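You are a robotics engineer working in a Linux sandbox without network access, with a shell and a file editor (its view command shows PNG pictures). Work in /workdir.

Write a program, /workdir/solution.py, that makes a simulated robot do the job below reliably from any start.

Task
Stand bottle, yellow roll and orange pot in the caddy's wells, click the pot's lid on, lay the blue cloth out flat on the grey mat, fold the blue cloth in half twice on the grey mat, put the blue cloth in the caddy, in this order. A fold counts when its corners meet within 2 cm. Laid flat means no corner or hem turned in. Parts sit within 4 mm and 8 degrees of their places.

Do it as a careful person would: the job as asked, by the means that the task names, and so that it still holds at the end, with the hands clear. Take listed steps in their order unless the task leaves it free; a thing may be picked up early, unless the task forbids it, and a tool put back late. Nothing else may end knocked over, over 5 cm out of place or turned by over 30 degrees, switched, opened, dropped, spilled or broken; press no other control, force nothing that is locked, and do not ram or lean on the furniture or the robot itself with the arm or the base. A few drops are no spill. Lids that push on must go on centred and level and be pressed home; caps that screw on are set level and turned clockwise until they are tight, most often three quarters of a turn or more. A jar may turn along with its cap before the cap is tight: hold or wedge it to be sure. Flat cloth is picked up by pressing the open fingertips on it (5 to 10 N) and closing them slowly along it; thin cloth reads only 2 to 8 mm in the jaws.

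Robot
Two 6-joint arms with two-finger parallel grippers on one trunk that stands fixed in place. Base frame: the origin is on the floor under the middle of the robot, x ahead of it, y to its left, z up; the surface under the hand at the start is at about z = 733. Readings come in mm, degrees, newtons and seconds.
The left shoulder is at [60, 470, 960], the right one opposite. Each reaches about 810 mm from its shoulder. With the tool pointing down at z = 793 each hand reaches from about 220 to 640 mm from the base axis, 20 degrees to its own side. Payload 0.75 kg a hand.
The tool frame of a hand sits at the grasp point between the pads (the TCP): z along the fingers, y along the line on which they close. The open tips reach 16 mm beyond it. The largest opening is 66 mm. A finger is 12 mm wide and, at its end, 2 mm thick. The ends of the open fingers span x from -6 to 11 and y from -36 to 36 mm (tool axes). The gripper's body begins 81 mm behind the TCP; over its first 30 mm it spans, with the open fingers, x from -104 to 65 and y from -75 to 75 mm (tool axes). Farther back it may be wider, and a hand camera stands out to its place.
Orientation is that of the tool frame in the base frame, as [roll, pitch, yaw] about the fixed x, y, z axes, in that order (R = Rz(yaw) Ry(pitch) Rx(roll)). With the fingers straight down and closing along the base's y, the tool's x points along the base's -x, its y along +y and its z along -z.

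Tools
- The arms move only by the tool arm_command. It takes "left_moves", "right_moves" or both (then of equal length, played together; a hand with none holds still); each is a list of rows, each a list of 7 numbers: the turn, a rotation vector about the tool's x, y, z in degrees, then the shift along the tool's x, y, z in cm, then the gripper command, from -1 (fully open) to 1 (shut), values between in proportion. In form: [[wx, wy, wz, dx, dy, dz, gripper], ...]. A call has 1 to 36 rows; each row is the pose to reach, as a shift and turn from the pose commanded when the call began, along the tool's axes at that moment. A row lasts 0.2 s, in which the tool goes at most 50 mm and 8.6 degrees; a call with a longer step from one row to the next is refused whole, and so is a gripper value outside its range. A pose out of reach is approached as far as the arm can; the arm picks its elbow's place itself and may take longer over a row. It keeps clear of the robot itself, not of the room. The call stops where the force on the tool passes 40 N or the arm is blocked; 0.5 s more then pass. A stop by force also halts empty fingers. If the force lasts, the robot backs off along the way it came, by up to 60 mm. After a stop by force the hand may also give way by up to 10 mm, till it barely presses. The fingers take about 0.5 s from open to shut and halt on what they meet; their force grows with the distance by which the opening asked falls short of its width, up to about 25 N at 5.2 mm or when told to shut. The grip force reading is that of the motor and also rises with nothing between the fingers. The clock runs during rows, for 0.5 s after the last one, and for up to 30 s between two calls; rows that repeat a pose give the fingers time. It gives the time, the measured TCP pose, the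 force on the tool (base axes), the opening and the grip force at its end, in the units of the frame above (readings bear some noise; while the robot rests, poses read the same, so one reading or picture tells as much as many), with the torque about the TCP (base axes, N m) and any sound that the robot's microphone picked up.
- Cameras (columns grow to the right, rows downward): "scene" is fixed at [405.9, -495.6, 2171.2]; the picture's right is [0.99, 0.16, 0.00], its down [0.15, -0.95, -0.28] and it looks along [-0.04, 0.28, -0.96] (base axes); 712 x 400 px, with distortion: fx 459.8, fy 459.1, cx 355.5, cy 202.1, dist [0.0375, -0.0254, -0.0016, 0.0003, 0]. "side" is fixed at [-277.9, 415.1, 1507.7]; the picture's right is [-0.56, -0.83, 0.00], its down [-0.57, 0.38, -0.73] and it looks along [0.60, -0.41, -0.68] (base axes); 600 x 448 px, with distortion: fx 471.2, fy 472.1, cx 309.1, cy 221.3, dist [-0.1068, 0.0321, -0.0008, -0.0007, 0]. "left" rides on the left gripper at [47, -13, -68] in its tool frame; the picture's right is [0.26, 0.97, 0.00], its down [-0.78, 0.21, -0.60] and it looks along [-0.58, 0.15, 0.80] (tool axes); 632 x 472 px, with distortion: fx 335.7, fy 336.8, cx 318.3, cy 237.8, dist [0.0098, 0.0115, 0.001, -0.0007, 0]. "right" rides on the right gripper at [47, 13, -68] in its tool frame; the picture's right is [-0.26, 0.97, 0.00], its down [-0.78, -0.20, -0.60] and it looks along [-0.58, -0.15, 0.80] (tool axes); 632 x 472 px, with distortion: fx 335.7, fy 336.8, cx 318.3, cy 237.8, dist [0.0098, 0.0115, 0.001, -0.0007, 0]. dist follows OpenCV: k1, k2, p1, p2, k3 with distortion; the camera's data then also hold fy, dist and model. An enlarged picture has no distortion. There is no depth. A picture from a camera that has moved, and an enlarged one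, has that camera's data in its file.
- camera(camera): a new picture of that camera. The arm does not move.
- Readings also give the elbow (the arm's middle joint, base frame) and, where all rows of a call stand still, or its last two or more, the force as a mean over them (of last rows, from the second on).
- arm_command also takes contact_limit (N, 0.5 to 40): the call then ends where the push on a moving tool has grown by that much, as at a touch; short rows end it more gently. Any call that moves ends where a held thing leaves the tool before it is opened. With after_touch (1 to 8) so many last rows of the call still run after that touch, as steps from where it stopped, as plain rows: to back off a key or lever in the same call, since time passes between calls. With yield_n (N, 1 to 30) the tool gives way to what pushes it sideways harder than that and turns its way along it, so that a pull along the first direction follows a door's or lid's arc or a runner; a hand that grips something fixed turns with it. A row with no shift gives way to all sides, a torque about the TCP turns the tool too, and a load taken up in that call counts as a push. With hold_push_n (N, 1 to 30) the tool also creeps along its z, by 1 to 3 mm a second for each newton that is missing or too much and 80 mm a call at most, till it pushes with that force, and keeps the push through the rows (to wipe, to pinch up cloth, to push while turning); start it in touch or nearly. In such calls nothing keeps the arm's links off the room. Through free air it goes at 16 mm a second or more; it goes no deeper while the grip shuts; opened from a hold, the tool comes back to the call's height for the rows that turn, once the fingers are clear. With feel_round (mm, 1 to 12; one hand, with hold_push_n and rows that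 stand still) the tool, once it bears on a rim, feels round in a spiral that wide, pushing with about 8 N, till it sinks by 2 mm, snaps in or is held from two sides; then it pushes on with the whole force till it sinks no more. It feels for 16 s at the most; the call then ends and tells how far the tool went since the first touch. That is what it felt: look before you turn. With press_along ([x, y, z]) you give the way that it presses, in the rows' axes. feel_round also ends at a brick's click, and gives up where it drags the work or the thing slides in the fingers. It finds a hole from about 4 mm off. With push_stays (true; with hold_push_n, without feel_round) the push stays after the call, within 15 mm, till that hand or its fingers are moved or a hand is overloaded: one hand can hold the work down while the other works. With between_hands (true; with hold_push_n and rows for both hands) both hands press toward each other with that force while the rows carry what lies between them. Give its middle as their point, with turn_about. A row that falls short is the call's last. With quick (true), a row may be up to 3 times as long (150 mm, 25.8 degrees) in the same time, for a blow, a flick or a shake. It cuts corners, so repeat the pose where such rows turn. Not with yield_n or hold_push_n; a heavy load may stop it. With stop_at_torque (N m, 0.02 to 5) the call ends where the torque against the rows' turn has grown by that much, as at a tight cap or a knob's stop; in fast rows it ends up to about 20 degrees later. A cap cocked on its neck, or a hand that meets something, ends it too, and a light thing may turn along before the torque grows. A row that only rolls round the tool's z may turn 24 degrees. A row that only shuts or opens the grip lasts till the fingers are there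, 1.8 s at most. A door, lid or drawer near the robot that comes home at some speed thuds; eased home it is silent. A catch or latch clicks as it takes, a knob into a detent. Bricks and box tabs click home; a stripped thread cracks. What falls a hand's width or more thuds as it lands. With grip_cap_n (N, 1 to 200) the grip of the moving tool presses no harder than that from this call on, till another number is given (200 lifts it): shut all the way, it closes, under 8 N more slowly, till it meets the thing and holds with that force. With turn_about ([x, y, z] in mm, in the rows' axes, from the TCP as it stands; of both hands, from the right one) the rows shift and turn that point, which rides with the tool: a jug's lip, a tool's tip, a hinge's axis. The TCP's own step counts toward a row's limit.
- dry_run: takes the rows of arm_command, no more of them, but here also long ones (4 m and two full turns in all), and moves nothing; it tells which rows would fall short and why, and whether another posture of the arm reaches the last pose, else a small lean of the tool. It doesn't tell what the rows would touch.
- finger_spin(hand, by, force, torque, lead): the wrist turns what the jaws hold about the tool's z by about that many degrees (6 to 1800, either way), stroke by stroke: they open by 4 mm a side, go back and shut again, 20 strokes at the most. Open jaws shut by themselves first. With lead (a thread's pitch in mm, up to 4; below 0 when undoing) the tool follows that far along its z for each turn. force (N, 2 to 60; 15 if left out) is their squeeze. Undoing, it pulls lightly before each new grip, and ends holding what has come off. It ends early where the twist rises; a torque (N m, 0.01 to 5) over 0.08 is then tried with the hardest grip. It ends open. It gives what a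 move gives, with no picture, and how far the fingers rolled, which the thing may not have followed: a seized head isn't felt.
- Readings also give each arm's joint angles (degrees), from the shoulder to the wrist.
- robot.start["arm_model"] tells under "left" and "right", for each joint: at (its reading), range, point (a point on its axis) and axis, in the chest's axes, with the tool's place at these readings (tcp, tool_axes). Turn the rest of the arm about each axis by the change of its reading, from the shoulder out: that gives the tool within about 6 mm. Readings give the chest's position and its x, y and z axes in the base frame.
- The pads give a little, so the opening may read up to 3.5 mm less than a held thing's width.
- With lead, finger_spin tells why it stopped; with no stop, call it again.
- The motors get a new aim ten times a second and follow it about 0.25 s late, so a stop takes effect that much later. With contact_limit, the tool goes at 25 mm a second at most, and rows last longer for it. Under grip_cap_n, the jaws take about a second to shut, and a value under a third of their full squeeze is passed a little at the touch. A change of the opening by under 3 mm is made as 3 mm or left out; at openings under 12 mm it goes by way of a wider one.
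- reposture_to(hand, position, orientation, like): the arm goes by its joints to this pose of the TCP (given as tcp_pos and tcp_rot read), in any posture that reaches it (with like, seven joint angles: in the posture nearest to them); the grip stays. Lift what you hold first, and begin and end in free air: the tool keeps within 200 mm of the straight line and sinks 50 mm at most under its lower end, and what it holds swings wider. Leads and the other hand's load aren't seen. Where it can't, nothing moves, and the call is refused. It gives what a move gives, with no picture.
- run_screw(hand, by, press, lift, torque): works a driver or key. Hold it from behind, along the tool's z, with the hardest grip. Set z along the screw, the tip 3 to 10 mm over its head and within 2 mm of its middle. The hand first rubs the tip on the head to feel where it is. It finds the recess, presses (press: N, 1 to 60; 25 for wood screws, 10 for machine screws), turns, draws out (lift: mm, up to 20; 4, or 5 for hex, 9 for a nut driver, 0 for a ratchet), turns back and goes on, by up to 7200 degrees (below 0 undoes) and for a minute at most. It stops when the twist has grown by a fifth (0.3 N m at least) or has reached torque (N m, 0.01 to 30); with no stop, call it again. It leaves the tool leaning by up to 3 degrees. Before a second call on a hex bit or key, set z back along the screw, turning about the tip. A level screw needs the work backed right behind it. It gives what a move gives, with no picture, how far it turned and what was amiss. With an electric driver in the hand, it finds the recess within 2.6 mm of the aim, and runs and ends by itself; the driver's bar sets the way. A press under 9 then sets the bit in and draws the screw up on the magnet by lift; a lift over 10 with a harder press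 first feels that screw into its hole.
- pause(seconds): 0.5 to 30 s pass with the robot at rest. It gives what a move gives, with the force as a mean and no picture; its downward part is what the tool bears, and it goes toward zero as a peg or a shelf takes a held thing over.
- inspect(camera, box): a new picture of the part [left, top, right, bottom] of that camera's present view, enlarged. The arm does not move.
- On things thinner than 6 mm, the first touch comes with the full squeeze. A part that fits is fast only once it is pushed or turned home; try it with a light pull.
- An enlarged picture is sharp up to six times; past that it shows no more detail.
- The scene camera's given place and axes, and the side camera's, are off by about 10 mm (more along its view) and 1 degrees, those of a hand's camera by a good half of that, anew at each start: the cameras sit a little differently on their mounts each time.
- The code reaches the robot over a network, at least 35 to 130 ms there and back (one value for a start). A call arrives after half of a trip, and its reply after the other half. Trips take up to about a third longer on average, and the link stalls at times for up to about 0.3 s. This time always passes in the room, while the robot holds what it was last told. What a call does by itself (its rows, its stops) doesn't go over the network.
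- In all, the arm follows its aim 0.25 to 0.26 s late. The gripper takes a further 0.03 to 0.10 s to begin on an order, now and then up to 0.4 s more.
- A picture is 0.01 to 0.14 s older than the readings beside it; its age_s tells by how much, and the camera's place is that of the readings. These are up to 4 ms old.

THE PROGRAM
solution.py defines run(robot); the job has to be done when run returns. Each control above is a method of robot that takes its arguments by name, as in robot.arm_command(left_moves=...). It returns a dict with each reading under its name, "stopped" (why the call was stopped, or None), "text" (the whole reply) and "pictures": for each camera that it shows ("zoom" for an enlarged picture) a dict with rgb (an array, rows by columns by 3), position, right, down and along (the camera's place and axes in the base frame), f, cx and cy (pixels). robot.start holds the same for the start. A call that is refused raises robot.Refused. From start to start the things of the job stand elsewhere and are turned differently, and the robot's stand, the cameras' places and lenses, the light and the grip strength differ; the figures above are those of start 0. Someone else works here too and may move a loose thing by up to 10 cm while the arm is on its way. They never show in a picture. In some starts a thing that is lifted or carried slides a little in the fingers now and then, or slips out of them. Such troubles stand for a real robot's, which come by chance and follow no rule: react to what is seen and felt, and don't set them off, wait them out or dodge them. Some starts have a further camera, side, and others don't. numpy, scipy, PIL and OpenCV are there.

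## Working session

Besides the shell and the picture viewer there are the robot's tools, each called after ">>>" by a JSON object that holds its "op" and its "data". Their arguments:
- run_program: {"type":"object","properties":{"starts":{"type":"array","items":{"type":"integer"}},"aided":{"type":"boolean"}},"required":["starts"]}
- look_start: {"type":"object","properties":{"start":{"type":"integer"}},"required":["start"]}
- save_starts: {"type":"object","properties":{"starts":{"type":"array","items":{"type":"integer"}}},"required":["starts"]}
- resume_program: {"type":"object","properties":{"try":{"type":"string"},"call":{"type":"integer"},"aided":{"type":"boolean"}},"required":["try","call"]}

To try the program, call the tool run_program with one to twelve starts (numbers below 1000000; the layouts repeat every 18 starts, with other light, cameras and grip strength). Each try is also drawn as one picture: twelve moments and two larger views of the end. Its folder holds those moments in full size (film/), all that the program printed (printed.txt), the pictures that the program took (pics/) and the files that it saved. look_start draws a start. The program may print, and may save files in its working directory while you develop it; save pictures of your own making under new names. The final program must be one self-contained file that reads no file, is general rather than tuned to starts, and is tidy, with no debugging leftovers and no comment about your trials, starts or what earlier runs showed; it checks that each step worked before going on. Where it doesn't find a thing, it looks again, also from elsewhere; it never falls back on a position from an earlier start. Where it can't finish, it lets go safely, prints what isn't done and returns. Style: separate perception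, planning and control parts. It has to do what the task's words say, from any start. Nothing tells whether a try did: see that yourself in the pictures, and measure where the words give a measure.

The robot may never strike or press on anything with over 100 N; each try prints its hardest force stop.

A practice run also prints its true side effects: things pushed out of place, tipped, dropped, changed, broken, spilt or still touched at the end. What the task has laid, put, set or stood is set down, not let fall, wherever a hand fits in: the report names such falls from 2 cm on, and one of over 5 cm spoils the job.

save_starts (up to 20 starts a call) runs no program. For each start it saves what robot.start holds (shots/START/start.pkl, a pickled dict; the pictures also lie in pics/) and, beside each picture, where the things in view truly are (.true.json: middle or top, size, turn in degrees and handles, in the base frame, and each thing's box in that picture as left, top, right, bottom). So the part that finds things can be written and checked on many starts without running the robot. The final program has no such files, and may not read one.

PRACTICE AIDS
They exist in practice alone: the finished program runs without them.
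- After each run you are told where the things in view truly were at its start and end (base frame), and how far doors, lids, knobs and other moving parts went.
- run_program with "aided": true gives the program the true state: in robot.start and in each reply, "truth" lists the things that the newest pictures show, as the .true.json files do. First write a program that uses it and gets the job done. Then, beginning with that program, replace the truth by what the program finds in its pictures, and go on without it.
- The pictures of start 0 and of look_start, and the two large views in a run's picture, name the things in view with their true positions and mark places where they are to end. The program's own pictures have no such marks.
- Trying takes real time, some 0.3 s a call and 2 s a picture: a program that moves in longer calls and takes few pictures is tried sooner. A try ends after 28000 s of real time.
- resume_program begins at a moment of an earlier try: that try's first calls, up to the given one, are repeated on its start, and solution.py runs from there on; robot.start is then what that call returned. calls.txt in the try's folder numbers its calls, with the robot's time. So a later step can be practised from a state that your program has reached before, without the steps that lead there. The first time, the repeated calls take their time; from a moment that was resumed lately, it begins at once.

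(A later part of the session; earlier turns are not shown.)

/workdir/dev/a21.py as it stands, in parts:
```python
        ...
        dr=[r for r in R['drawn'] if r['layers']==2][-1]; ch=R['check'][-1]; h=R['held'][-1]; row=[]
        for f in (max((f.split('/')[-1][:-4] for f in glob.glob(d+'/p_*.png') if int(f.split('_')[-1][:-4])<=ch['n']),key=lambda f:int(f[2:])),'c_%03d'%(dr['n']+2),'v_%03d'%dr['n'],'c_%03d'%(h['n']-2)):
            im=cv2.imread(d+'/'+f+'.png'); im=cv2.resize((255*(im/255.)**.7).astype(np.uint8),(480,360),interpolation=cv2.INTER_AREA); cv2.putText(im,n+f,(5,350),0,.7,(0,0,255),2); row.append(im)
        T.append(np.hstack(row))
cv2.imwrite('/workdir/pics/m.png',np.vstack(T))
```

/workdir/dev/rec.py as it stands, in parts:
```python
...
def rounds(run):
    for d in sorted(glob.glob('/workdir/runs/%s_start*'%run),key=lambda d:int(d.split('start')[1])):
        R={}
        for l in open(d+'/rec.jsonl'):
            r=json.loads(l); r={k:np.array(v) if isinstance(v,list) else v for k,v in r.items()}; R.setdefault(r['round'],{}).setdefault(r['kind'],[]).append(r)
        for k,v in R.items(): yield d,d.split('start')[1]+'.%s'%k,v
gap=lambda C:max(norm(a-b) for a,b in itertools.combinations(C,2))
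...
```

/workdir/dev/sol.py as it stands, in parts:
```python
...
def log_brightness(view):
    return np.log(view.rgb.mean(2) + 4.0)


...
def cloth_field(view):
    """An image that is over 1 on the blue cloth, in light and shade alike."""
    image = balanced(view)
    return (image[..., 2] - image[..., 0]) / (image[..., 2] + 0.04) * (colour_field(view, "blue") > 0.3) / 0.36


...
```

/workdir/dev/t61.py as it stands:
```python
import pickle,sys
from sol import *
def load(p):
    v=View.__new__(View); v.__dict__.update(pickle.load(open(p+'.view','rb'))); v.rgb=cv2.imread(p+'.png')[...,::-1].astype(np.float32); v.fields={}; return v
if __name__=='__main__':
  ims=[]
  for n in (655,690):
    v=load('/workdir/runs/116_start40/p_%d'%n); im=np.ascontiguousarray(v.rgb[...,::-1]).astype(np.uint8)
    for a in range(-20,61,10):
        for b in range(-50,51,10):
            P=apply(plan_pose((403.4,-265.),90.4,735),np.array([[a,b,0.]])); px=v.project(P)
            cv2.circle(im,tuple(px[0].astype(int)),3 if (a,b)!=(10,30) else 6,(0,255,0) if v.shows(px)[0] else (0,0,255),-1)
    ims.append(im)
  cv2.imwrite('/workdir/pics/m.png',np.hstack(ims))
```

```bash
cd /workdir/dev; python3 a19.py 126; cat rec.py; cat cw.py | head -120
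```

```text
import json,glob,sys,numpy as np,itertools
sys.path.insert(0,'/workdir/dev')
from sol import *
np.set_printoptions(precision=0,suppress=True,linewidth=220)
def rounds(run):
    for d in sorted(glob.glob('/workdir/runs/%s_start*'%run),key=lambda d:int(d.split('start')[1])):
        R={}
        for l in open(d+'/rec.jsonl'):
            r=json.loads(l); r={k:np.array(v) if isinstance(v,list) else v for k,v in r.items()}; R.setdefault(r['round'],{}).setdefault(r['kind'],[]).append(r)
        for k,v in R.items(): yield d,d.split('start')[1]+'.%s'%k,v
gap=lambda C:max(norm(a-b) for a,b in itertools.combinations(C,2))
I=lambda x:str(np.round(x).astype(int).tolist()).replace(' ','')
def true_corners(rig, mat):
    c = rig.robot.thing('blue cloth') if rig.robot.truth else None
    if not c: return None, None
    m = SHOT.setdefault('mat', None) or rig.robot.thing('grey mat') or next((t for t in rig.robot.start['truth'] if t['name'] == 'grey mat'), None)
    SHOT['mat'] = m
    if not m: return np.array(c['own_corners']), c['lies_open']
    return apply(mat.pose @ inverse(plan_pose(m['top'], 0)), c['own_corners']), c['lies_open']
SHOT = {}
def watch_cloth(rig, mat):
    g = globals(); g['print'] = lambda *a: log(rig.robot.n, *a); n = itertools.count(); old = find_cloth
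    def fc(view, low, high, *a, **k):
        r = old(view, low, high, *a, **k)
        if high[1] - low[1] > 700 and r: SHOT['wide'] = view; return r
        name = '%03d' % rig.robot.n; save_view(view, 'v_' + name); SHOT['name'] = name
        lo, hi = np.array([215, mat.centre[1]-230]), np.array([mat.centre[0]+225, mat.centre[1]+470]); P = plan_grid(lo, hi, 1.0); im = 0
        for v in (SHOT.get('wide', view), view):
            px = v.project(at_height(P, 735)).astype(np.float32); part = cv2.remap(v.rgb, px[...,0], px[...,1], cv2.INTER_CUBIC)
            im = np.where(v.inside(px)[..., None], part, im)
        im = np.ascontiguousarray(im[::-1, ::-1, ::-1]).clip(0,255).astype(np.uint8); U = lambda q: (int(hi[1]-q[1]), int(hi[0]-q[0])); SHOT['U'] = U
        C, op = true_corners(rig, mat)
        if C is not None:
            for k_, q in enumerate(C):
                u = U(view.on_plane(view.project(q), 735)); cv2.circle(im, u, 2, (0,0,255), -1); cv2.putText(im, 'ABCD'[k_], (u[0]+4,u[1]-4), 0, .6, (0,0,255), 2)
        if mat.centre[1] > -900 and r is not None and r.outline[:,1].max() < mat.centre[1]+225:
            im = im[:, 245:]; U0 = U; SHOT['U'] = lambda q: (U0(q)[0]-245, U0(q)[1]); im = np.ascontiguousarray(im)
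        SHOT['im'] = im; cv2.imwrite('a_' + name + '.png', im)
        t = ''
        if r:
            q = Quad(r); t = 'spread %.2f diam %.0f' % (r.spread, np.linalg.norm(r.outline[::3,None]-r.outline[::3],axis=2).max())
            if r.spread > .75 or SHOT.get('folding'): t += ' len %s skew %.0f blunt %s wav %.1f c %s' % (q.lengths.round(), q.skew, q.blunt, q.waviness, (q.corners.mean(0)-mat.centre).round())
        if C is not None and SHOT.get('folding'): t += ' gaps %s' % np.array([norm(a-b) for a, b in itertools.combinations(C, 2)]).round()
        log('LOOK', name, op, t, *([C.astype(int).tolist()] if SHOT.get('folding') and C is not None else []))
        return r
    g['find_cloth'] = fc
    def mark(pinches):
        if 'im' not in SHOT: return
        for p in pinches:
            j = p.jaws; a, b = (SHOT['U'](j.middle(j.opening) + s*j.way*j.opening/2) for s in (1, -1)); cv2.line(SHOT['im'], a, b, (0,255,255) if p.arm.side > 0 else (0,255,0), 2)
        cv2.imwrite('a_' + SHOT['name'] + '.png', SHOT['im'])
    def pn(r, h, ps, *a):
        mark(ps); return ['%s y%d l%d -> %.1f' % (p.arm.name[0], wrap(p.yaw), p.lean, p.arm.opening) for p in ps]
    wrap_log(None, 'cloth_share', lambda r, v, *a: (save_view(v, 'p_%03d' % rig.robot.n), '%.2f' % r)[1:])
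    wrap_log(ClothHands, 'pinch', pn)
    wrap_log(SpreadPlanner, 'plan_combing', lambda r, *a: (mark([r]), r.arm.name, r.lean)[1:] if r else None)
    wrap_log(SpreadPlanner, 'plan', lambda r, s, *a: (r.kind, len(r.pinches), r.along.round(), 'stalled', s.stalled))
    wrap_log(ClothHands, 'stretch', lambda r, h, bar, *a: ('%.0f' % bar.length,) if a[-1] else None)
    wrap_log(ClothHands, 'carry', lambda r, h, *a: None if r else ('LOST', rig.left.opening, rig.right.opening))
def resume(robot, path):
    rig, more = load_state(robot, path); mat = Mat(*more['mat']); table = Table(rig, mat); table.caddy = Caddy(more['caddy'], PARTS)
    watch_cloth(rig, mat); return rig, mat, table, ClothWork(rig, table)
def keep_state(rig, table, name): save_state(rig, name, mat=(table.mat.centre, table.mat.yaw), caddy=table.caddy.pose)
def side_shot(rig, name, pts, cam='side'):
    if cam in rig.fixed_views: save_view(rig.close_up(pts, cam), 'a_%03d' % rig.robot.n + name)
def near_shot(rig, p, r=100, name='s', cam='side'):
    side_shot(rig, name, box_points((p[0]-r,p[0]+r),(p[1]-r,p[1]+r),(max(p[2]-r*1.4,733),p[2]+r/4),1000), cam)
def counter(name):
    p = '/workdir/dev/' + name + '.count'; k = int(open(p).read()) if os.path.exists(p) else 0; open(p, 'w').write(str(k+1)); return k

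def hshot(rig, arm, tag=''):
    v = rig.hand_view(arm); cv2.imwrite('a_%03d%s.png' % (rig.robot.n, tag), v.rgb[60:330, 110:530, ::-1].astype(np.uint8))
def tc(work, tag):
    work.rig.robot.camera(camera='scene'); C = true_corners(work.rig, work.mat)[0]; log('   ', tag, C.round().astype(int).tolist())
def quiet_look(work):
    f, SHOT['folding'] = SHOT.get('folding'), 0; q = Quad(work.look()); SHOT['folding'] = f; os.remove('a_%s.png' % SHOT['name']); return q
def watch_folds(work, shots=1):
    rig = work.rig; old = Fold.aim_again
    def aim(s, cloth):
        was = s.target.copy(); old(s, cloth); log('     aim', (s.target - was).round().tolist(), '->', s.target.round().tolist())
        if shots < 2: os.remove('a_%s.png' % SHOT['name'])
        if shots > 1: near_shot(rig, (rig.left.tips + rig.right.tips) / 2, 170, 'm')
    Fold.aim_again = aim
    wrap_log(None, 'find_corner', lambda r, v, *a: save_view(v, 'c_%03d' % rig.robot.n))
    wrap_log(ClothWork, '_follow', lambda r, w, f, bar: (rig.robot.n, r.tolist(), 'lifts', f.lifts, 'tgt', f.target.round().tolist(), 'tips', [a.tips.round().tolist() for a in bar.arms]))
def rebase(rig):
    for a in rig.arms: rig.reposture(a, park_pose(a))
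def tray_shot(work,tag='t'):
    rig=work.rig; c=work.table.caddy.point(TRAY_CENTRE); P=box_points((c[0]-130,c[0]+130),(c[1]-130,c[1]+130),(735,770),1000)
    side_shot(rig,tag,P,'scene'); C=true_corners(rig,work.mat)[0]; log('TRAY',np.array([norm(a-b) for a, b in itertools.combinations(C, 2)]).round(),(apply(inverse(work.table.caddy.pose),C)-(0,-35,0)).round().tolist())
def tipshot(rig, arm, tag=''):
    v = rig.fixed_views['scene']; r = rig.robot.inspect(camera=arm.name, box=[218, 95, 418, 245]); im = r['pictures']['zoom']['rgb'][..., ::-1].astype(np.uint8)
    im = cv2.resize((255*(im/255.)**.7).astype(np.uint8), (400, 300), interpolation=cv2.INTER_AREA); cv2.putText(im, tag, (5, 290), 0, .7, (0, 0, 255), 2); cv2.imwrite('t_%03d.png' % rig.robot.n, im)

def plan_shot(rig,mat,lo,hi,tag,name=None):
    v=rig.close_up(box_points((lo[0],hi[0]),(lo[1],hi[1]),(735,735),1000)); P=plan_grid(lo,hi,.6); px=v.project(at_height(P,738)).astype(np.float32)
    save_view(v,'w_%03d'%rig.robot.n)
    im=np.ascontiguousarray(cv2.remap(v.rgb,px[...,0],px[...,1],cv2.INTER_CUBIC)[::-1,::-1,::-1]).clip(0,255).astype(np.uint8)
    C=true_corners(rig,mat)[0]
    for q in ([] if C is None else C):
        q=v.on_plane(v.project(q),738); cv2.circle(im,(int((hi[1]-q[1])/.6),int((hi[0]-q[0])/.6)),2,(0,0,255),-1)
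    cv2.putText(im,tag,(5,im.shape[0]-8),0,.6,(0,0,255),2); cv2.imwrite('t_%03d.png'%rig.robot.n,im); return CTraceback (most recent call last):
  File "/workdir/dev/a19.py", line 15, in <module>
    elif l.startswith('LOOK') and 'gaps' not in l and float(l.split()[4])>.93:
                                                            ~~~~~~~~~^^^
IndexError: list index out of range
```

```bash
cd /workdir/dev; cat > a24.py <<'E'
from rec import *
T=[]
for run in ('124','126'):
  for d,n,R in rounds(run):
    if 'fold2' in R and n in sys.argv[1:]:
        dr=[r for r in R['drawn'] if r['layers']==2][-1]; ch=R['check'][-1]; h=R['held'][-1]; row=[]
        for f in (max((f.split('/')[-1][:-4] for f in glob.glob(d+'/p_*.png') if int(f.split('_')[-1][:-4])<=ch['n']),key=lambda f:int(f[2:])),'c_%03d'%(dr['n']+2),'c_%03d'%(h['n']-2),R['turned'][-1]['view']):
            if not f[0].isalpha(): f='v_'+f
            im=cv2.imread(d+'/'+f+'.png'); im=cv2.resize((255*(im/255.)**.7).astype(np.uint8),(440,330),interpolation=cv2.INTER_AREA); cv2.putText(im,n+f,(5,320),0,.7,(0,0,255),2); row.append(im)
        T.append(np.hstack(row))
cv2.imwrite('/workdir/pics/m.png',np.vstack(T))
E
python3 a24.py 99.2 112.3 98.1 120.0
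```

```text
(no output)
```

View /workdir/pics/m.png

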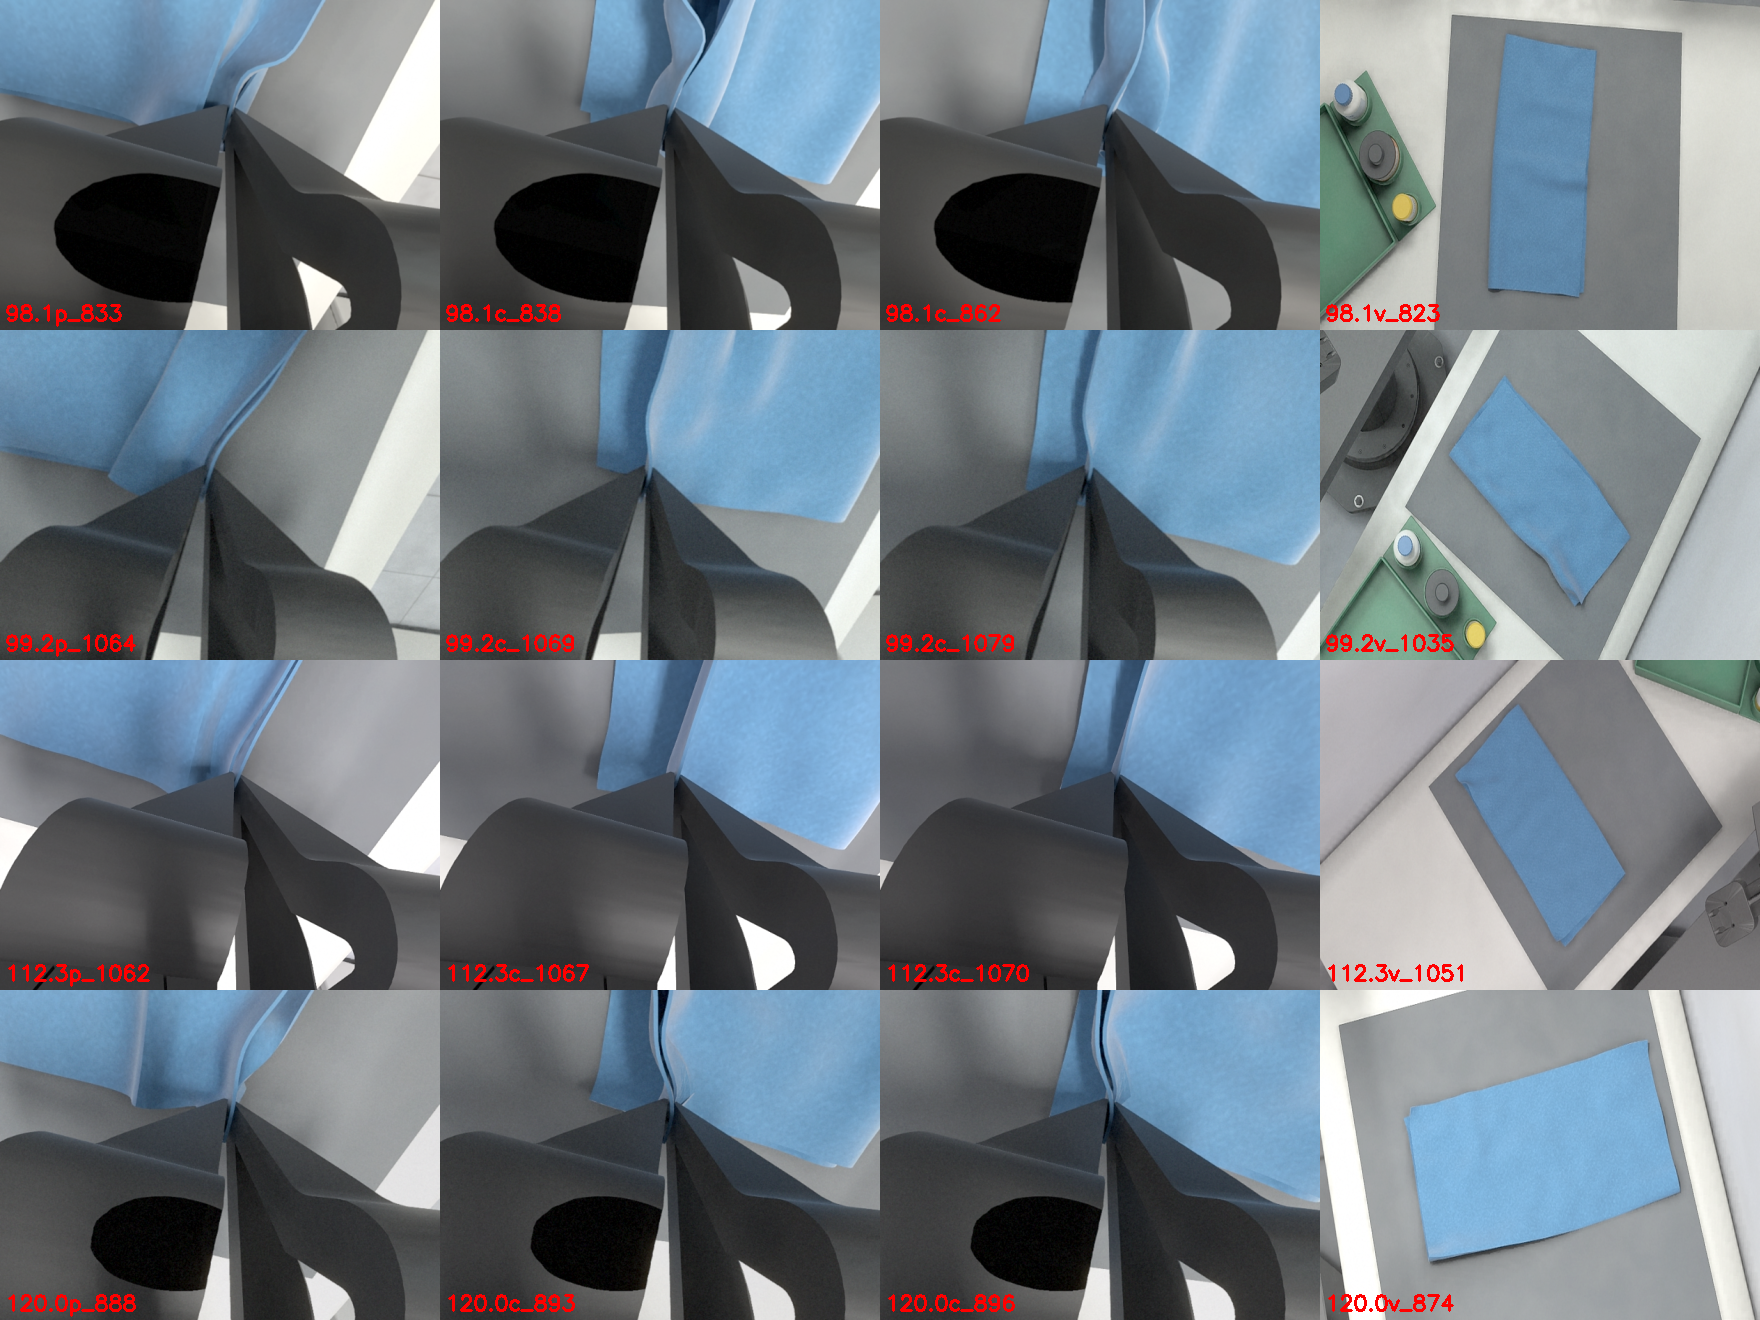

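```bash
cd /workdir/dev; cat t61.py | head -30; cat ../src/20_views.py | sed -n 1,110p; cat ../src/22_colour.py; cat > a25.py <<'E'
from rec import *
T=[]
for run in ('124','126'):
  for d,n,R in rounds(run):
    if 'fold2' in R:
        dr=[r for r in R['drawn'] if r['layers']==2][-1]; h=R['held'][-1]
        im=cv2.imread(d+'/c_%03d.png'%(h['n']-int(sys.argv[1])))[:190,220:420]; im=(255*(im/255.)**.8).astype(np.uint8); cv2.putText(im,'%s %.1f'%(n,dr['open'][0]),(2,184),0,.55,(0,0,255),2); T.append(im)
k=10; T+=[0*T[0]]*(-len(T)%k); cv2.imwrite('/workdir/pics/m.png',np.vstack([np.hstack(T[i:i+k]) for i in range(0,len(T),k)]))
E
python3 a25.py 5
```

```text
import pickle,sys
from sol import *
def load(p):
    v=View.__new__(View); v.__dict__.update(pickle.load(open(p+'.view','rb'))); v.rgb=cv2.imread(p+'.png')[...,::-1].astype(np.float32); v.fields={}; return v
if __name__=='__main__':
  ims=[]
  for n in (655,690):
    v=load('/workdir/runs/116_start40/p_%d'%n); im=np.ascontiguousarray(v.rgb[...,::-1]).astype(np.uint8)
    for a in range(-20,61,10):
        for b in range(-50,51,10):
            P=apply(plan_pose((403.4,-265.),90.4,735),np.array([[a,b,0.]])); px=v.project(P)
            cv2.circle(im,tuple(px[0].astype(int)),3 if (a,b)!=(10,30) else 6,(0,255,0) if v.shows(px)[0] else (0,0,255),-1)
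    ims.append(im)
  cv2.imwrite('/workdir/pics/m.png',np.hstack(ims))
# =============================================================================
# Perception: pictures and edge fitting
# =============================================================================

def given_pose(picture):
    axes = np.array([picture["right"], picture["down"], picture["along"]], float).T
    return frame(picture["position"], Rotation.from_matrix(axes).as_matrix())


class View:
    """A picture together with the best known pose of its camera."""

    def __init__(self, picture, pose=None):
        self.rgb = np.asarray(picture["rgb"])[..., :3].astype(np.float32)
        self.focal = np.array([picture["f"], picture.get("fy", picture["f"])], float)
        self.centre = np.array([picture["cx"], picture["cy"]], float)
        self.distortion = np.array(picture.get("dist", np.zeros(5)), float)
        self.pose = given_pose(picture) if pose is None else pose
        self.size = np.array(self.rgb.shape[1::-1])
        self.hidden = np.zeros(self.rgb.shape[:2], np.uint8)
        self.fields = {}

    @property
    def eye(self):
        return self.pose[:3, 3]

    def project(self, points, pose=None):
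        """Pixels of points; those behind or far beside the camera land outside the picture."""
        pose = self.pose if pose is None else pose
        local = (np.asarray(points, float) - pose[:3, 3]) @ pose[:3, :3]
        depth = np.maximum(local[..., 2], 1.0)
        x, y = local[..., 0] / depth, local[..., 1] / depth
        k1, k2, p1, p2, k3 = self.distortion
        r2 = np.minimum(x * x + y * y, 2.0)
        gain = 1 + r2 * (k1 + r2 * (k2 + r2 * k3))
        xy = np.clip(x * y, -1, 1)
        bent = np.stack([x * gain + 2 * p1 * xy + p2 * (r2 + 2 * np.minimum(x * x, 2)),
                         y * gain + 2 * p2 * xy + p1 * (r2 + 2 * np.minimum(y * y, 2))], -1)
        return bent * self.focal + self.centre

    def rays(self, pixels):
        pixels = np.asarray(pixels, float)
        flat = ((pixels - self.centre) / self.focal).reshape(-1, 1, 2)
        straight = cv2.undistortPoints(flat, np.eye(3), self.distortion).reshape(pixels.shape)
        return at_height(straight, 1.0) @ self.pose[:3, :3].T

    def on_plane(self, pixels, z):
        """Where the pixels' rays meet the level plane at height z, in the plan."""
        rays = self.rays(pixels)
        return self.eye[:2] + rays[..., :2] * ((z - self.eye[2]) / np.minimum(rays[..., 2:], -1e-3))

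    def pixel_size(self, point):
        """Millimetres per pixel at the point's distance."""
        return float((np.asarray(point) - self.eye) @ self.pose[:3, 2]) / self.focal[0]

    def inside(self, pixels, border=1):
        return np.all((pixels >= border) & (pixels <= self.size - 1 - border), -1)

    def shows(self, pixels):
        return self.inside(pixels) & (sample(self.hidden, pixels, order=0) == 0)

    def hide(self, points, margin=0.0):
        """Mark what lies behind the hull of the points as unseen."""
        points = np.asarray(points, float)
        points = points[(points - self.eye) @ self.pose[:3, 2] > 5]
        if len(points) >= 3:
            hull = cv2.convexHull(np.clip(self.project(points), -8000, 8000).astype(np.int32))
            cv2.fillConvexPoly(self.hidden, hull, 1)
            if margin:
                cv2.polylines(self.hidden, [hull], True, 1, max(1, int(2 * margin)))


def sample(image, pixels, order=1):
    pixels = np.asarray(pixels, float)
    rows, columns = np.atleast_1d(pixels[..., 1]), np.atleast_1d(pixels[..., 0])
    values = ndimage.map_coordinates(image, [rows, columns], order=order, mode="nearest")
    return values.reshape(pixels.shape[:-1])


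def plan_image(view, field, low, high, step, z, unseen=0.0):
    """The field as it shows on a level plane, and the points of the plan that it is taken at."""
    grid = plan_grid(low, high, step)
    pixels = view.project(at_height(grid, z))
    return np.where(view.shows(pixels), sample(field, pixels), unseen).astype(np.float32), grid


class Outline:
    """Model points on edges, each with the edge's direction and a step towards its outer side."""

    def __init__(self, points, along, outward):
        self.points, self.along, self.outward = (np.asarray(a, float) for a in (points, along, outward))

    @staticmethod
    def line(start, end, outward, count):
        start, end = np.asarray(start, float), np.asarray(end, float)
        share = (np.arange(count)[:, None] + 1.0) / (count + 1)
        return Outline(start + share * (end - start), np.tile(unit(end - start), (count, 1)),
                       np.tile(unit(outward), (count, 1)))

    @staticmethod
    def polygon(corners, z, count):
        """The sides of a level polygon whose corners run anticlockwise."""
        return Outline.join([Outline.line(at_height(a, z), at_height(b, z), at_height(-left_of(b - a), 0), count)
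                             for a, b in zip(corners, np.roll(corners, -1, 0))])

    @staticmethod
    def arc(radius, z, start, end, count, outward=(1, 0)):
        """An arc about the z axis; its outer side lies so far away from the axis and so far up."""
        angles = np.radians(np.linspace(start, end, count))
        radial = np.stack([np.cos(angles), np.sin(angles), 0 * angles], 1)
# =============================================================================
# Perception: colours
# =============================================================================

# Hue, the hue's tolerance, and the saturation that counts in full.
TINTS = {"orange": (22, 17, 0.5), "yellow": (49, 17, 0.5), "green": (145, 55, 0.3), "blue": (210, 32, 0.45)}


def balanced(view):
    """The picture scaled so that its bright, nearly neutral surfaces are white (1, 1, 1)."""
    if "balanced" not in view.fields:
        pixels = view.rgb[::4, ::4].reshape(-1, 3)
        top, low = pixels.max(1), pixels.min(1)
        neutral = pixels[(top - low < 0.22 * top) & (top < 252) & (top > 45)]
        if len(neutral) < 100:
            neutral = np.full((1, 3), 200.0)
        level = neutral.mean(1)
        bright = neutral[level >= np.percentile(level, 60)]
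        cast = np.median(bright / bright.mean(1, keepdims=True), 0)
        smooth = cv2.GaussianBlur(view.rgb, (0, 0), 0.7)
        view.fields["balanced"] = (smooth / (cast * np.percentile(pixels.mean(1), 97))).astype(np.float32)
    return view.fields["balanced"]


def coloured(view):
    image = balanced(view)
    return image.max(2) - image.min(2) > 0.25 * image.max(2) + 0.03


def colour_field(view, colour):
    """An image that is higher by about 1 on things of the colour than beside them."""
    if colour not in view.fields:
        image = balanced(view)
        saturation = (image.max(2) - image.min(2)) / (image.max(2) + 0.04)
        plain = np.clip((0.42 - saturation) / 0.15, 0, 1)
        if colour == "black":
            field = -plain * np.log(image.mean(2) + 0.02) / 0.5
        elif colour == "white":
            field = (plain * np.log(image.mean(2) + 0.02) - 1.5 * (1 - plain)) / 0.4
        elif colour == "shade":
            field = -log_brightness(view) / 0.4
        else:
            hue, tolerance, full = TINTS[colour]
            off = np.abs(wrap(cv2.cvtColor(image, cv2.COLOR_RGB2HSV)[..., 0] - hue))
            field = np.clip(2.5 - 2.5 * off / tolerance, 0, 1) * np.clip(saturation / full, 0, 1)
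        view.fields[colour] = field.astype(np.float32)
    return view.fields[colour]
```

View /workdir/pics/m.png

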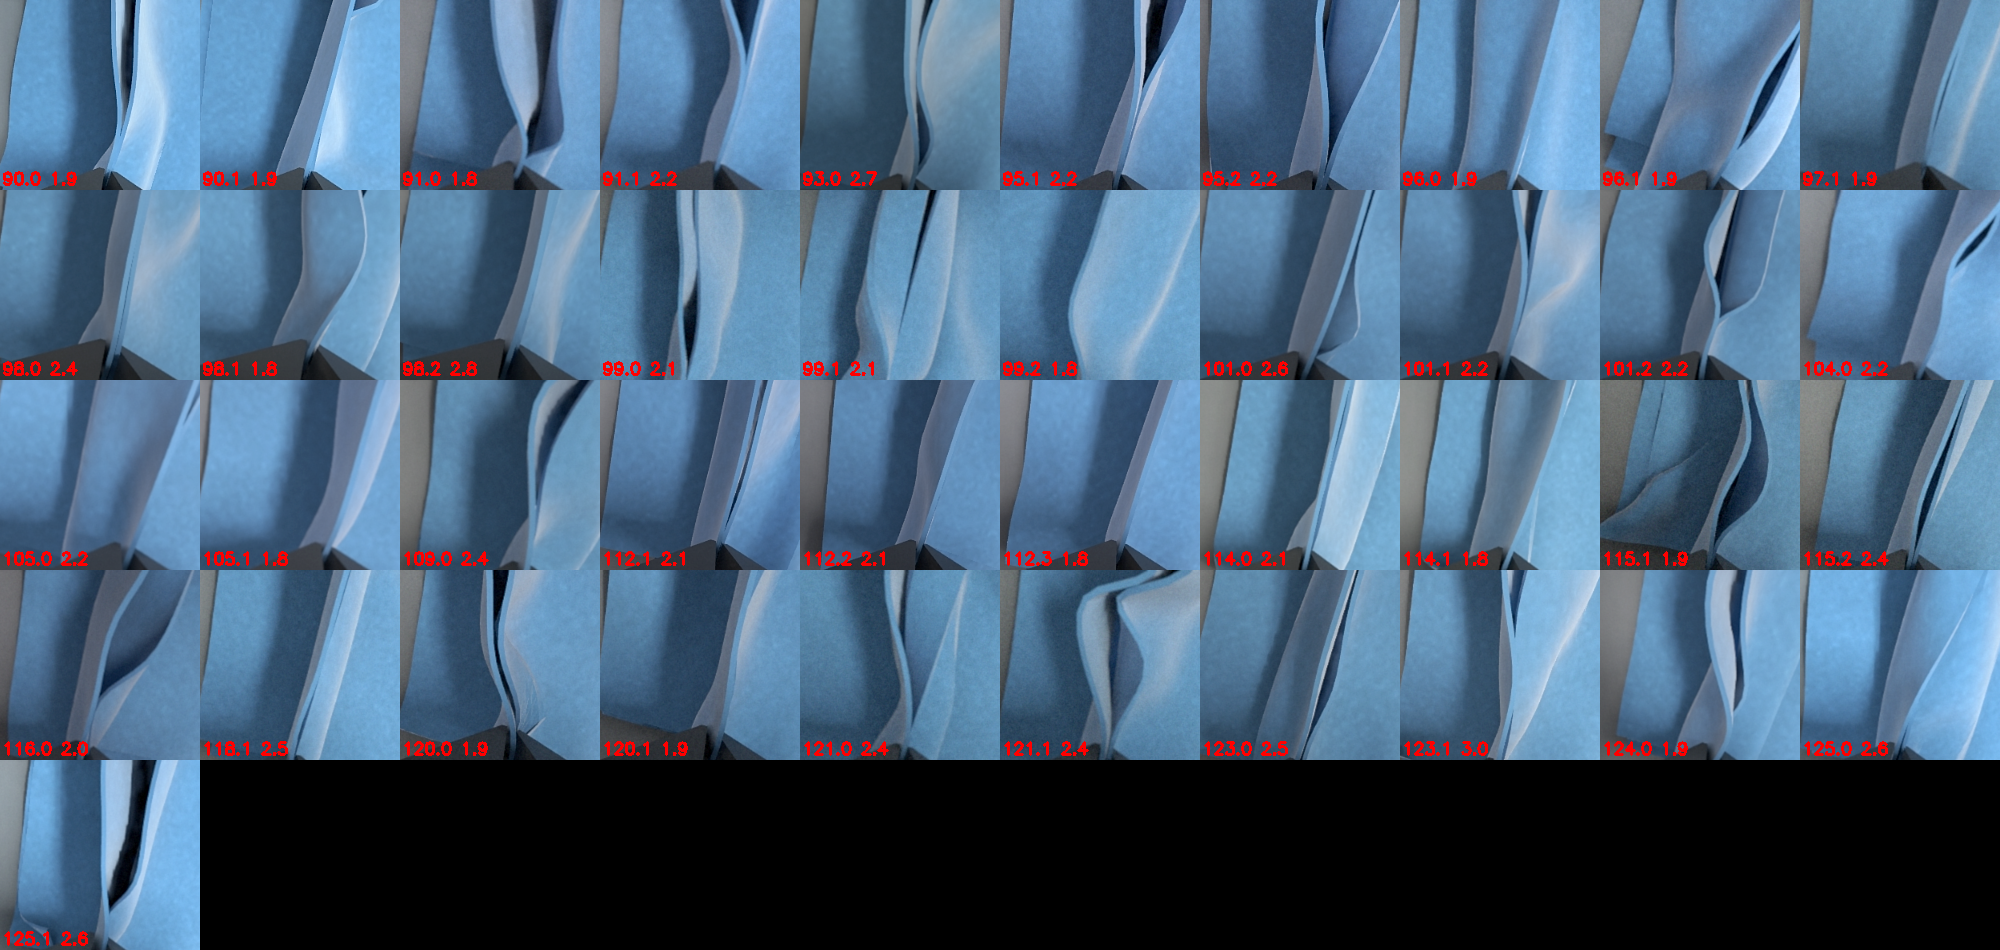

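```bash
cd /workdir/dev; grep -n "def hand_view" -A22 ../src/50_control.py; grep -n "def log_brightness" -A5 ../src/*.py; cat > a26.py <<'E'
from rec import *
from t61 import load
import re
def slit(v,w=25):
    lb=log_brightness(v); c=None
    hat=cv2.morphologyEx(cv2.blur(lb,(1,7)),cv2.MORPH_BLACKHAT,np.ones((1,w)))
    blue=cv2.morphologyEx((cloth_field(v)>1).astype(np.uint8),cv2.MORPH_CLOSE,np.ones((1,w)))
    blue=cv2.erode(blue,np.ones((9,9)))>0
    return np.sort((hat*blue)[:170,230:470].ravel())[-60]
for run in ('124','126'):
  for d,n,R in rounds(run):
    if 'fold2' in R:
        dr=[r for r in R['drawn'] if r['layers']==2][-1]; h=R['held'][-1]
        V=[load(d+'/c_%03d'%(h['n']-k)) for k in (5,2)]
        print(n,dr['open'][0],'gap %.0f'%gap(R['fold2'][-1]['C']),['%.2f'%slit(v) for v in V],['%.2f'%slit(v,13) for v in V], '<<<' if dr['open'][0]<2.05 else '')
E
python3 a26.py
```

```text
203:    def hand_view(self, arm):
204-        view = View(self.robot.camera(camera=arm.name)["pictures"][arm.name], arm.pose @ arm.mount)
205-        hide_fingers(view, arm.pose, arm.opening)
206-        return view
207-
208-    def glimpse(self, arm):
209-        picture = self.robot.camera(camera=arm.name)["pictures"][arm.name]
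210-        return Glimpse(View(picture), arm.read_pose, arm.joints, arm.opening)
211-
212-    def overview(self, camera="scene"):
213-        return View(self.robot.camera(camera=camera)["pictures"][camera], self.fixed_views[camera].pose)
214-
215-    def close_up(self, points, camera="scene"):
216-        """An enlarged picture from a fixed camera of the part that holds the points."""
217-        whole = self.fixed_views[camera]
218-        pixels = whole.project(points)
219-        low = np.clip(pixels.min(0) - 3, 0, whole.size - 20)
220-        high = np.clip(pixels.max(0) + 3, low + 20, whole.size)
221-        reply = self.robot.inspect(camera=camera, box=[int(v) for v in (*low, *high)])
222-        return View(reply["pictures"]["zoom"], whole.pose)
223-
224-
../src/20_views.py:173:def log_brightness(view):
../src/20_views.py-174-    return np.log(view.rgb.mean(2) + 4.0)
../src/20_views.py-175-
../src/20_views.py-176-
90.0 1.9 gap 17 ['2.88', '2.14'] ['1.90', '2.14'] <<<
90.1 1.9 gap 27 ['0.68', '1.86'] ['0.26', '1.77'] <<<
91.0 1.8 gap 15 ['1.65', '1.66'] ['0.97', '0.67'] <<<
91.1 2.2 gap 14 ['1.91', '1.31'] ['1.23', '1.24'] 
93.0 2.7 gap 12 ['1.61', '1.54'] ['1.31', '0.84'] 
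95.1 2.2 gap 15 ['2.71', '1.47'] ['2.08', '1.23'] 
95.2 2.2 gap 16 ['1.90', '1.64'] ['1.80', '1.46'] 
96.0 1.9 gap 23 ['0.75', '0.67'] ['0.33', '0.63'] <<<
96.1 1.9 gap 32 ['2.12', '0.50'] ['1.85', '0.42'] <<<
97.1 1.9 gap 17 ['0.60', '1.15'] ['0.42', '1.15'] <<<
98.0 2.4 gap 24 ['0.49', '1.32'] ['0.25', '1.32'] 
98.1 1.8 gap 23 ['0.40', '0.65'] ['0.17', '0.41'] <<<
98.2 2.8 gap 17 ['0.78', '1.03'] ['0.25', '0.35'] 
99.0 2.1 gap 15 ['2.51', '1.94'] ['2.23', '1.47'] 
99.1 2.1 gap 28 ['2.48', '0.90'] ['2.47', '0.61'] 
99.2 1.8 gap 158 ['0.24', '0.75'] ['0.11', '0.24'] <<<
101.0 2.6 gap 10 ['0.97', '0.72'] ['0.97', '0.21'] 
101.1 2.2 gap 16 ['1.63', '1.89'] ['1.44', '1.57'] 
101.2 2.2 gap 21 ['1.95', '0.93'] ['1.60', '0.71'] 
104.0 2.2 gap 18 ['1.58', '1.93'] ['1.35', '1.38'] 
105.0 2.2 gap 62 ['0.55', '0.59'] ['0.40', '0.53'] 
105.1 1.8 gap 17 ['0.11', '1.35'] ['0.06', '1.16'] <<<
109.0 2.4 gap 13 ['1.80', '1.00'] ['0.89', '0.95'] 
112.1 2.1 gap 13 ['1.03', '1.93'] ['1.02', '1.86'] 
112.2 2.1 gap 25 ['0.35', '0.63'] ['0.11', '0.49'] 
112.3 1.8 gap 159 ['0.15', '0.58'] ['0.07', '0.25'] <<<
114.0 2.1 gap 26 ['0.38', '0.73'] ['0.19', '0.73'] 
114.1 1.8 gap 43 ['0.87', '0.78'] ['0.86', '0.73'] <<<
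115.1 1.9 gap 16 ['1.80', '1.77'] ['1.32', '1.53'] <<<
115.2 2.4 gap 17 ['2.05', '1.80'] ['2.04', '1.80'] 
116.0 2.0 gap 20 ['1.35', '1.56'] ['0.73', '1.22'] <<<
118.1 2.5 gap 16 ['0.45', '0.78'] ['0.45', '0.58'] 
120.0 1.9 gap 18 ['2.97', '2.73'] ['2.81', '2.71'] <<<
120.1 1.9 gap 23 ['0.17', '1.54'] ['0.11', '1.40'] <<<
121.0 2.4 gap 13 ['1.24', '1.11'] ['1.15', '0.94'] 
121.1 2.4 gap 16 ['1.46', '1.22'] ['0.75', '0.70'] 
123.0 2.5 gap 23 ['1.48', '1.02'] ['1.39', '0.82'] 
123.1 3.0 gap 17 ['1.30', '1.63'] ['1.20', '1.63'] 
124.0 1.9 gap 22 ['1.57', '1.06'] ['1.29', '1.00'] <<<
125.0 2.6 gap 12 ['0.67', '1.67'] ['0.32', '1.06'] 
125.1 2.6 gap 19 ['3.55', '1.50'] ['1.85', '1.05'] 
```

```bash
cd /workdir/dev; cat a23.py; python3 a23.py 1 124 126
```

```text
from rec import *
import re
for run in sys.argv[2:]:
  for d,n,R in rounds(run):
    k=int(sys.argv[1]); H=[r for r in R.get('held',[]) if r['layers']==k]
    if H:
        h=H[-1]; dr=[r for r in R['drawn'] if r['layers']==k][-1]
        L=open(d+'/log.txt').read().splitlines(); fo=[np.array(eval(l.split(None,2)[2].split(']]')[0]+']]')) for l in L if '._follow' in l and dr['n']<int(l.split()[1])<=h['n']]
        ps=[p for p in R['pinch'] if p['n']<dr['n']][-1]['ps']; lifted=dr['C'][np.argsort(-dr['C'][:,2])[:2]]; lifted=lifted[np.argsort(-lifted[:,1])]
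        print('%-6s lean %-8s z %-9s tip-z %-7s flap %-24s'%(n,I([p['lean'] for p in ps]),I(dr['tips'][:,2]-873),I(h['tips'][:,2]-733),I(lifted-dr['tips']) if k==1 else ''),' '.join('%s%s'%(I(a[:,0]),I(b[:,0])) for a,b in zip(fo[::2],fo[1::2])))
90.0   lean [0,4]    z [1,2]     tip-z [9,10]  flap [[0,8,4],[2,-16,-2]]     [-4,2][0,12] [0,-2][2,6] [0,-2][1,5]
90.1   lean [0,4]    z [2,2]     tip-z [7,7]   flap [[0,13,6],[2,-17,9]]     [-8,14][2,14] [0,4][3,9] [0,2][4,8] [0,2][3,9]
91.0   lean [0,4]    z [0,3]     tip-z [12,4]  flap [[2,13,0],[1,-9,8]]      [-13,12][-2,11] [-2,4][0,8] [2,4][3,7] [7,1][3,6]
91.1   lean [0,8]    z [-2,0]    tip-z [11,8]  flap [[2,11,9],[3,-22,8]]     [0,3][3,2]
93.0   lean [0,4]    z [2,1]     tip-z [7,8]   flap [[1,11,-2],[1,-19,5]]    [4,-6][0,-4]
95.1   lean [0,8]    z [1,-1]    tip-z [6,9]   flap [[1,16,12],[0,-16,11]]   [-1,-2][0,4] [-2,0][0,4]
95.2   lean [0,4]    z [-1,0]    tip-z [9,10]  flap [[2,9,11],[0,-7,-4]]     [-16,15][-6,12] [-1,8][-6,11]
96.0   lean [0,4]    z [1,1]     tip-z [9,9]   flap [[2,9,11],[2,-9,-1]]     [-2,4][0,10] [-2,1][-1,6]
96.1   lean [0,8]    z [1,1]     tip-z [8,9]   flap [[2,23,5],[2,-10,10]]    [0,2][-3,2]
97.0   lean [0,4]    z [0,3]     tip-z [6,7]   flap [[1,9,1],[3,-12,14]]     [0,2][-1,8]
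97.1   lean [0,4]    z [2,0]     tip-z [8,9]   flap [[0,16,12],[2,-14,11]]   [-4,1][0,6]
97.2   lean [0,4]    z [1,1]     tip-z [10,12] flap [[2,12,7],[-3,-15,-3]]   [2,2][6,2] [-2,-1][5,2]
98.0   lean [0,4]    z [3,3]     tip-z [9,8]   flap [[0,17,6],[0,-12,10]]    [0,2][9,2] [-1,0][8,1] [-2,0][7,0]
98.1   lean [0,0]    z [1,4]     tip-z [7,11]  flap [[-1,12,2],[2,-16,5]]    [-2,2][0,9] [-2,-1][0,6]
98.2   lean [0,4]    z [0,2]     tip-z [8,10]  flap [[0,5,13],[1,-18,1]]     [2,-2][0,8] [1,-3][0,6]
99.0   lean [0,4]    z [0,2]     tip-z [9,9]   flap [[2,17,8],[2,-17,13]]    [-6,4][-3,11] [0,4][-2,8]
99.1   lean [0,4]    z [1,2]     tip-z [11,8]  flap [[2,13,-1],[2,-12,10]]   [-5,10][-2,5] [1,3][0,0]
99.2   lean [0,4]    z [1,1]     tip-z [8,8]   flap [[1,9,11],[1,-13,9]]     [3,15][7,24] [2,12][5,24] [12,16][4,28] [16,-4][0,4]
101.0  lean [0,8]    z [2,2]     tip-z [8,8]   flap [[3,16,11],[1,-5,18]]    [-9,10][-5,13] [-1,6][-2,8]
101.1  lean [0,4]    z [2,4]     tip-z [7,7]   flap [[0,16,12],[1,-6,-2]]    [-2,8][2,7] [-1,0][2,4]
101.2  lean [0,4]    z [1,2]     tip-z [9,7]   flap [[0,9,0],[3,-10,10]]     [0,3][3,0]
104.0  lean [0,0]    z [1,3]     tip-z [11,7]  flap [[2,17,4],[2,-10,-6]]    [-2,-4][5,0]
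105.0  lean [0,4]    z [1,2]     tip-z [6,9]   flap [[2,14,11],[2,-8,20]]    [-12,11][-10,9] [-3,11][-4,10]
105.1  lean [0,4]    z [0,2]     tip-z [10,9]  flap [[2,17,1],[0,-19,11]]    [-2,2][1,3]
109.0  lean [0,4]    z [0,1]     tip-z [11,7]  flap [[2,12,0],[1,-10,1]]     [-12,13][0,24] [-8,10][0,17] [2,2][0,10] [5,-2][0,7]
110.0  lean [0,4]    z [-1,2]    tip-z [9,8]   flap [[2,12,-2],[2,-3,18]]    [-8,6][-8,5]
110.1  lean [0,4]    z [0,4]     tip-z [9,6]   flap [[1,8,-8],[2,-8,-3]]     [6,-14][13,0] [4,9][12,0] [2,6][10,0] [2,8][12,14]
110.2  lean [0,4]    z [1,4]     tip-z [8,5]   flap [[2,10,2],[2,-8,-4]]     [-8,15][-2,0] [-2,12][0,10] [0,2][0,0]
112.1  lean [0,8]    z [0,2]     tip-z [9,7]   flap [[2,2,20],[1,-16,9]]     [-1,-2][-3,0]
112.2  lean [0,8]    z [2,1]     tip-z [8,8]   flap [[2,17,12],[1,-8,20]]    [-12,12][-12,14]
112.3  lean [0,4]    z [1,1]     tip-z [8,8]   flap [[1,4,1],[1,-13,9]]      [0,-2][0,0]
114.0  lean [0,8]    z [1,0]     tip-z [8,10]  flap [[2,14,11],[-1,-12,8]]   [-6,16][-1,12] [0,8][0,13] [6,4][1,10] [10,3][0,0]
114.1  lean [0,4]    z [0,1]     tip-z [6,9]   flap [[1,10,10],[2,-7,-2]]    [-10,16][-12,25] [-5,12][-8,20] [12,-2][8,10] [11,-4][5,12]
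115.0  lean [0,4]    z [1,0]     tip-z [9,11]  flap [[2,8,0],[1,-7,-1]]      [-6,12][2,24] [-1,10][-8,24] [6,-3][1,9] [9,-14][4,3]
115.1  lean [0,4]    z [2,1]     tip-z [11,9]  flap [[2,12,10],[2,-12,13]]   [-4,10][10,12] [1,3][9,11] [2,2][8,9] [0,1][8,0]
115.2  lean [0,0]    z [0,1]     tip-z [8,8]   flap [[2,16,14],[1,-6,7]]     [-1,1][1,0]
116.0  lean [0,4]    z [1,2]     tip-z [8,7]   flap [[3,15,0],[2,-8,18]]     [-11,10][-1,10] [-2,3][7,4] [1,1][8,-1]
116.1  lean [0,4]    z [2,2]     tip-z [6,7]   flap [[2,8,-1],[-3,-12,-3]]   [-2,-2][2,0]
116.2  lean [0,4]    z [2,5]     tip-z [7,5]   flap [[2,13,8],[2,-4,-3]]     [-15,6][10,12] [-2,10][10,13] [0,8][10,12] [3,7][6,0]
118.1  lean [0,0]    z [2,2]     tip-z [8,9]   flap [[1,12,6],[1,-9,8]]      [-4,2][0,0] [0,6][0,0]
120.0  lean [0,4]    z [1,2]     tip-z [8,8]   flap [[1,3,0],[2,-17,11]]     [1,0][-4,-8]
120.1  lean [0,4]    z [0,1]     tip-z [8,9]   flap [[2,9,10],[1,-16,0]]     [0,0][-1,0]
121.0  lean [0,4]    z [2,1]     tip-z [10,8]  flap [[3,15,-1],[2,-6,7]]     [-6,10][-2,0]
121.1  lean [0,4]    z [0,2]     tip-z [8,6]   flap [[3,20,-2],[1,-17,12]]   [0,2][4,8] [-2,0][4,8] [-2,0][4,8] [-1,0][3,0]
123.0  lean [0,4]    z [2,3]     tip-z [10,7]  flap [[2,15,7],[-1,-13,-4]]   [-2,2][2,-32]
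123.1  lean [0,8]    z [1,1]     tip-z [10,9]  flap [[2,11,10],[2,-9,-2]]    [-4,11][-1,12] [-1,3][0,9] [0,0][0,8]
124.0  lean [0,4]    z [0,3]     tip-z [11,6]  flap [[2,19,-1],[2,-7,5]]     [-6,5][-2,9]
125.0  lean [0,4]    z [1,3]     tip-z [9,7]   flap [[2,3,19],[1,-15,10]]    [-2,-2][0,0]
125.1  lean [0,4]    z [2,2]     tip-z [9,6]   flap [[1,14,2],[1,-8,3]]      [-16,17][0,20] [-13,13][0,16] [-4,10][0,13] [5,10][-14,13]
```

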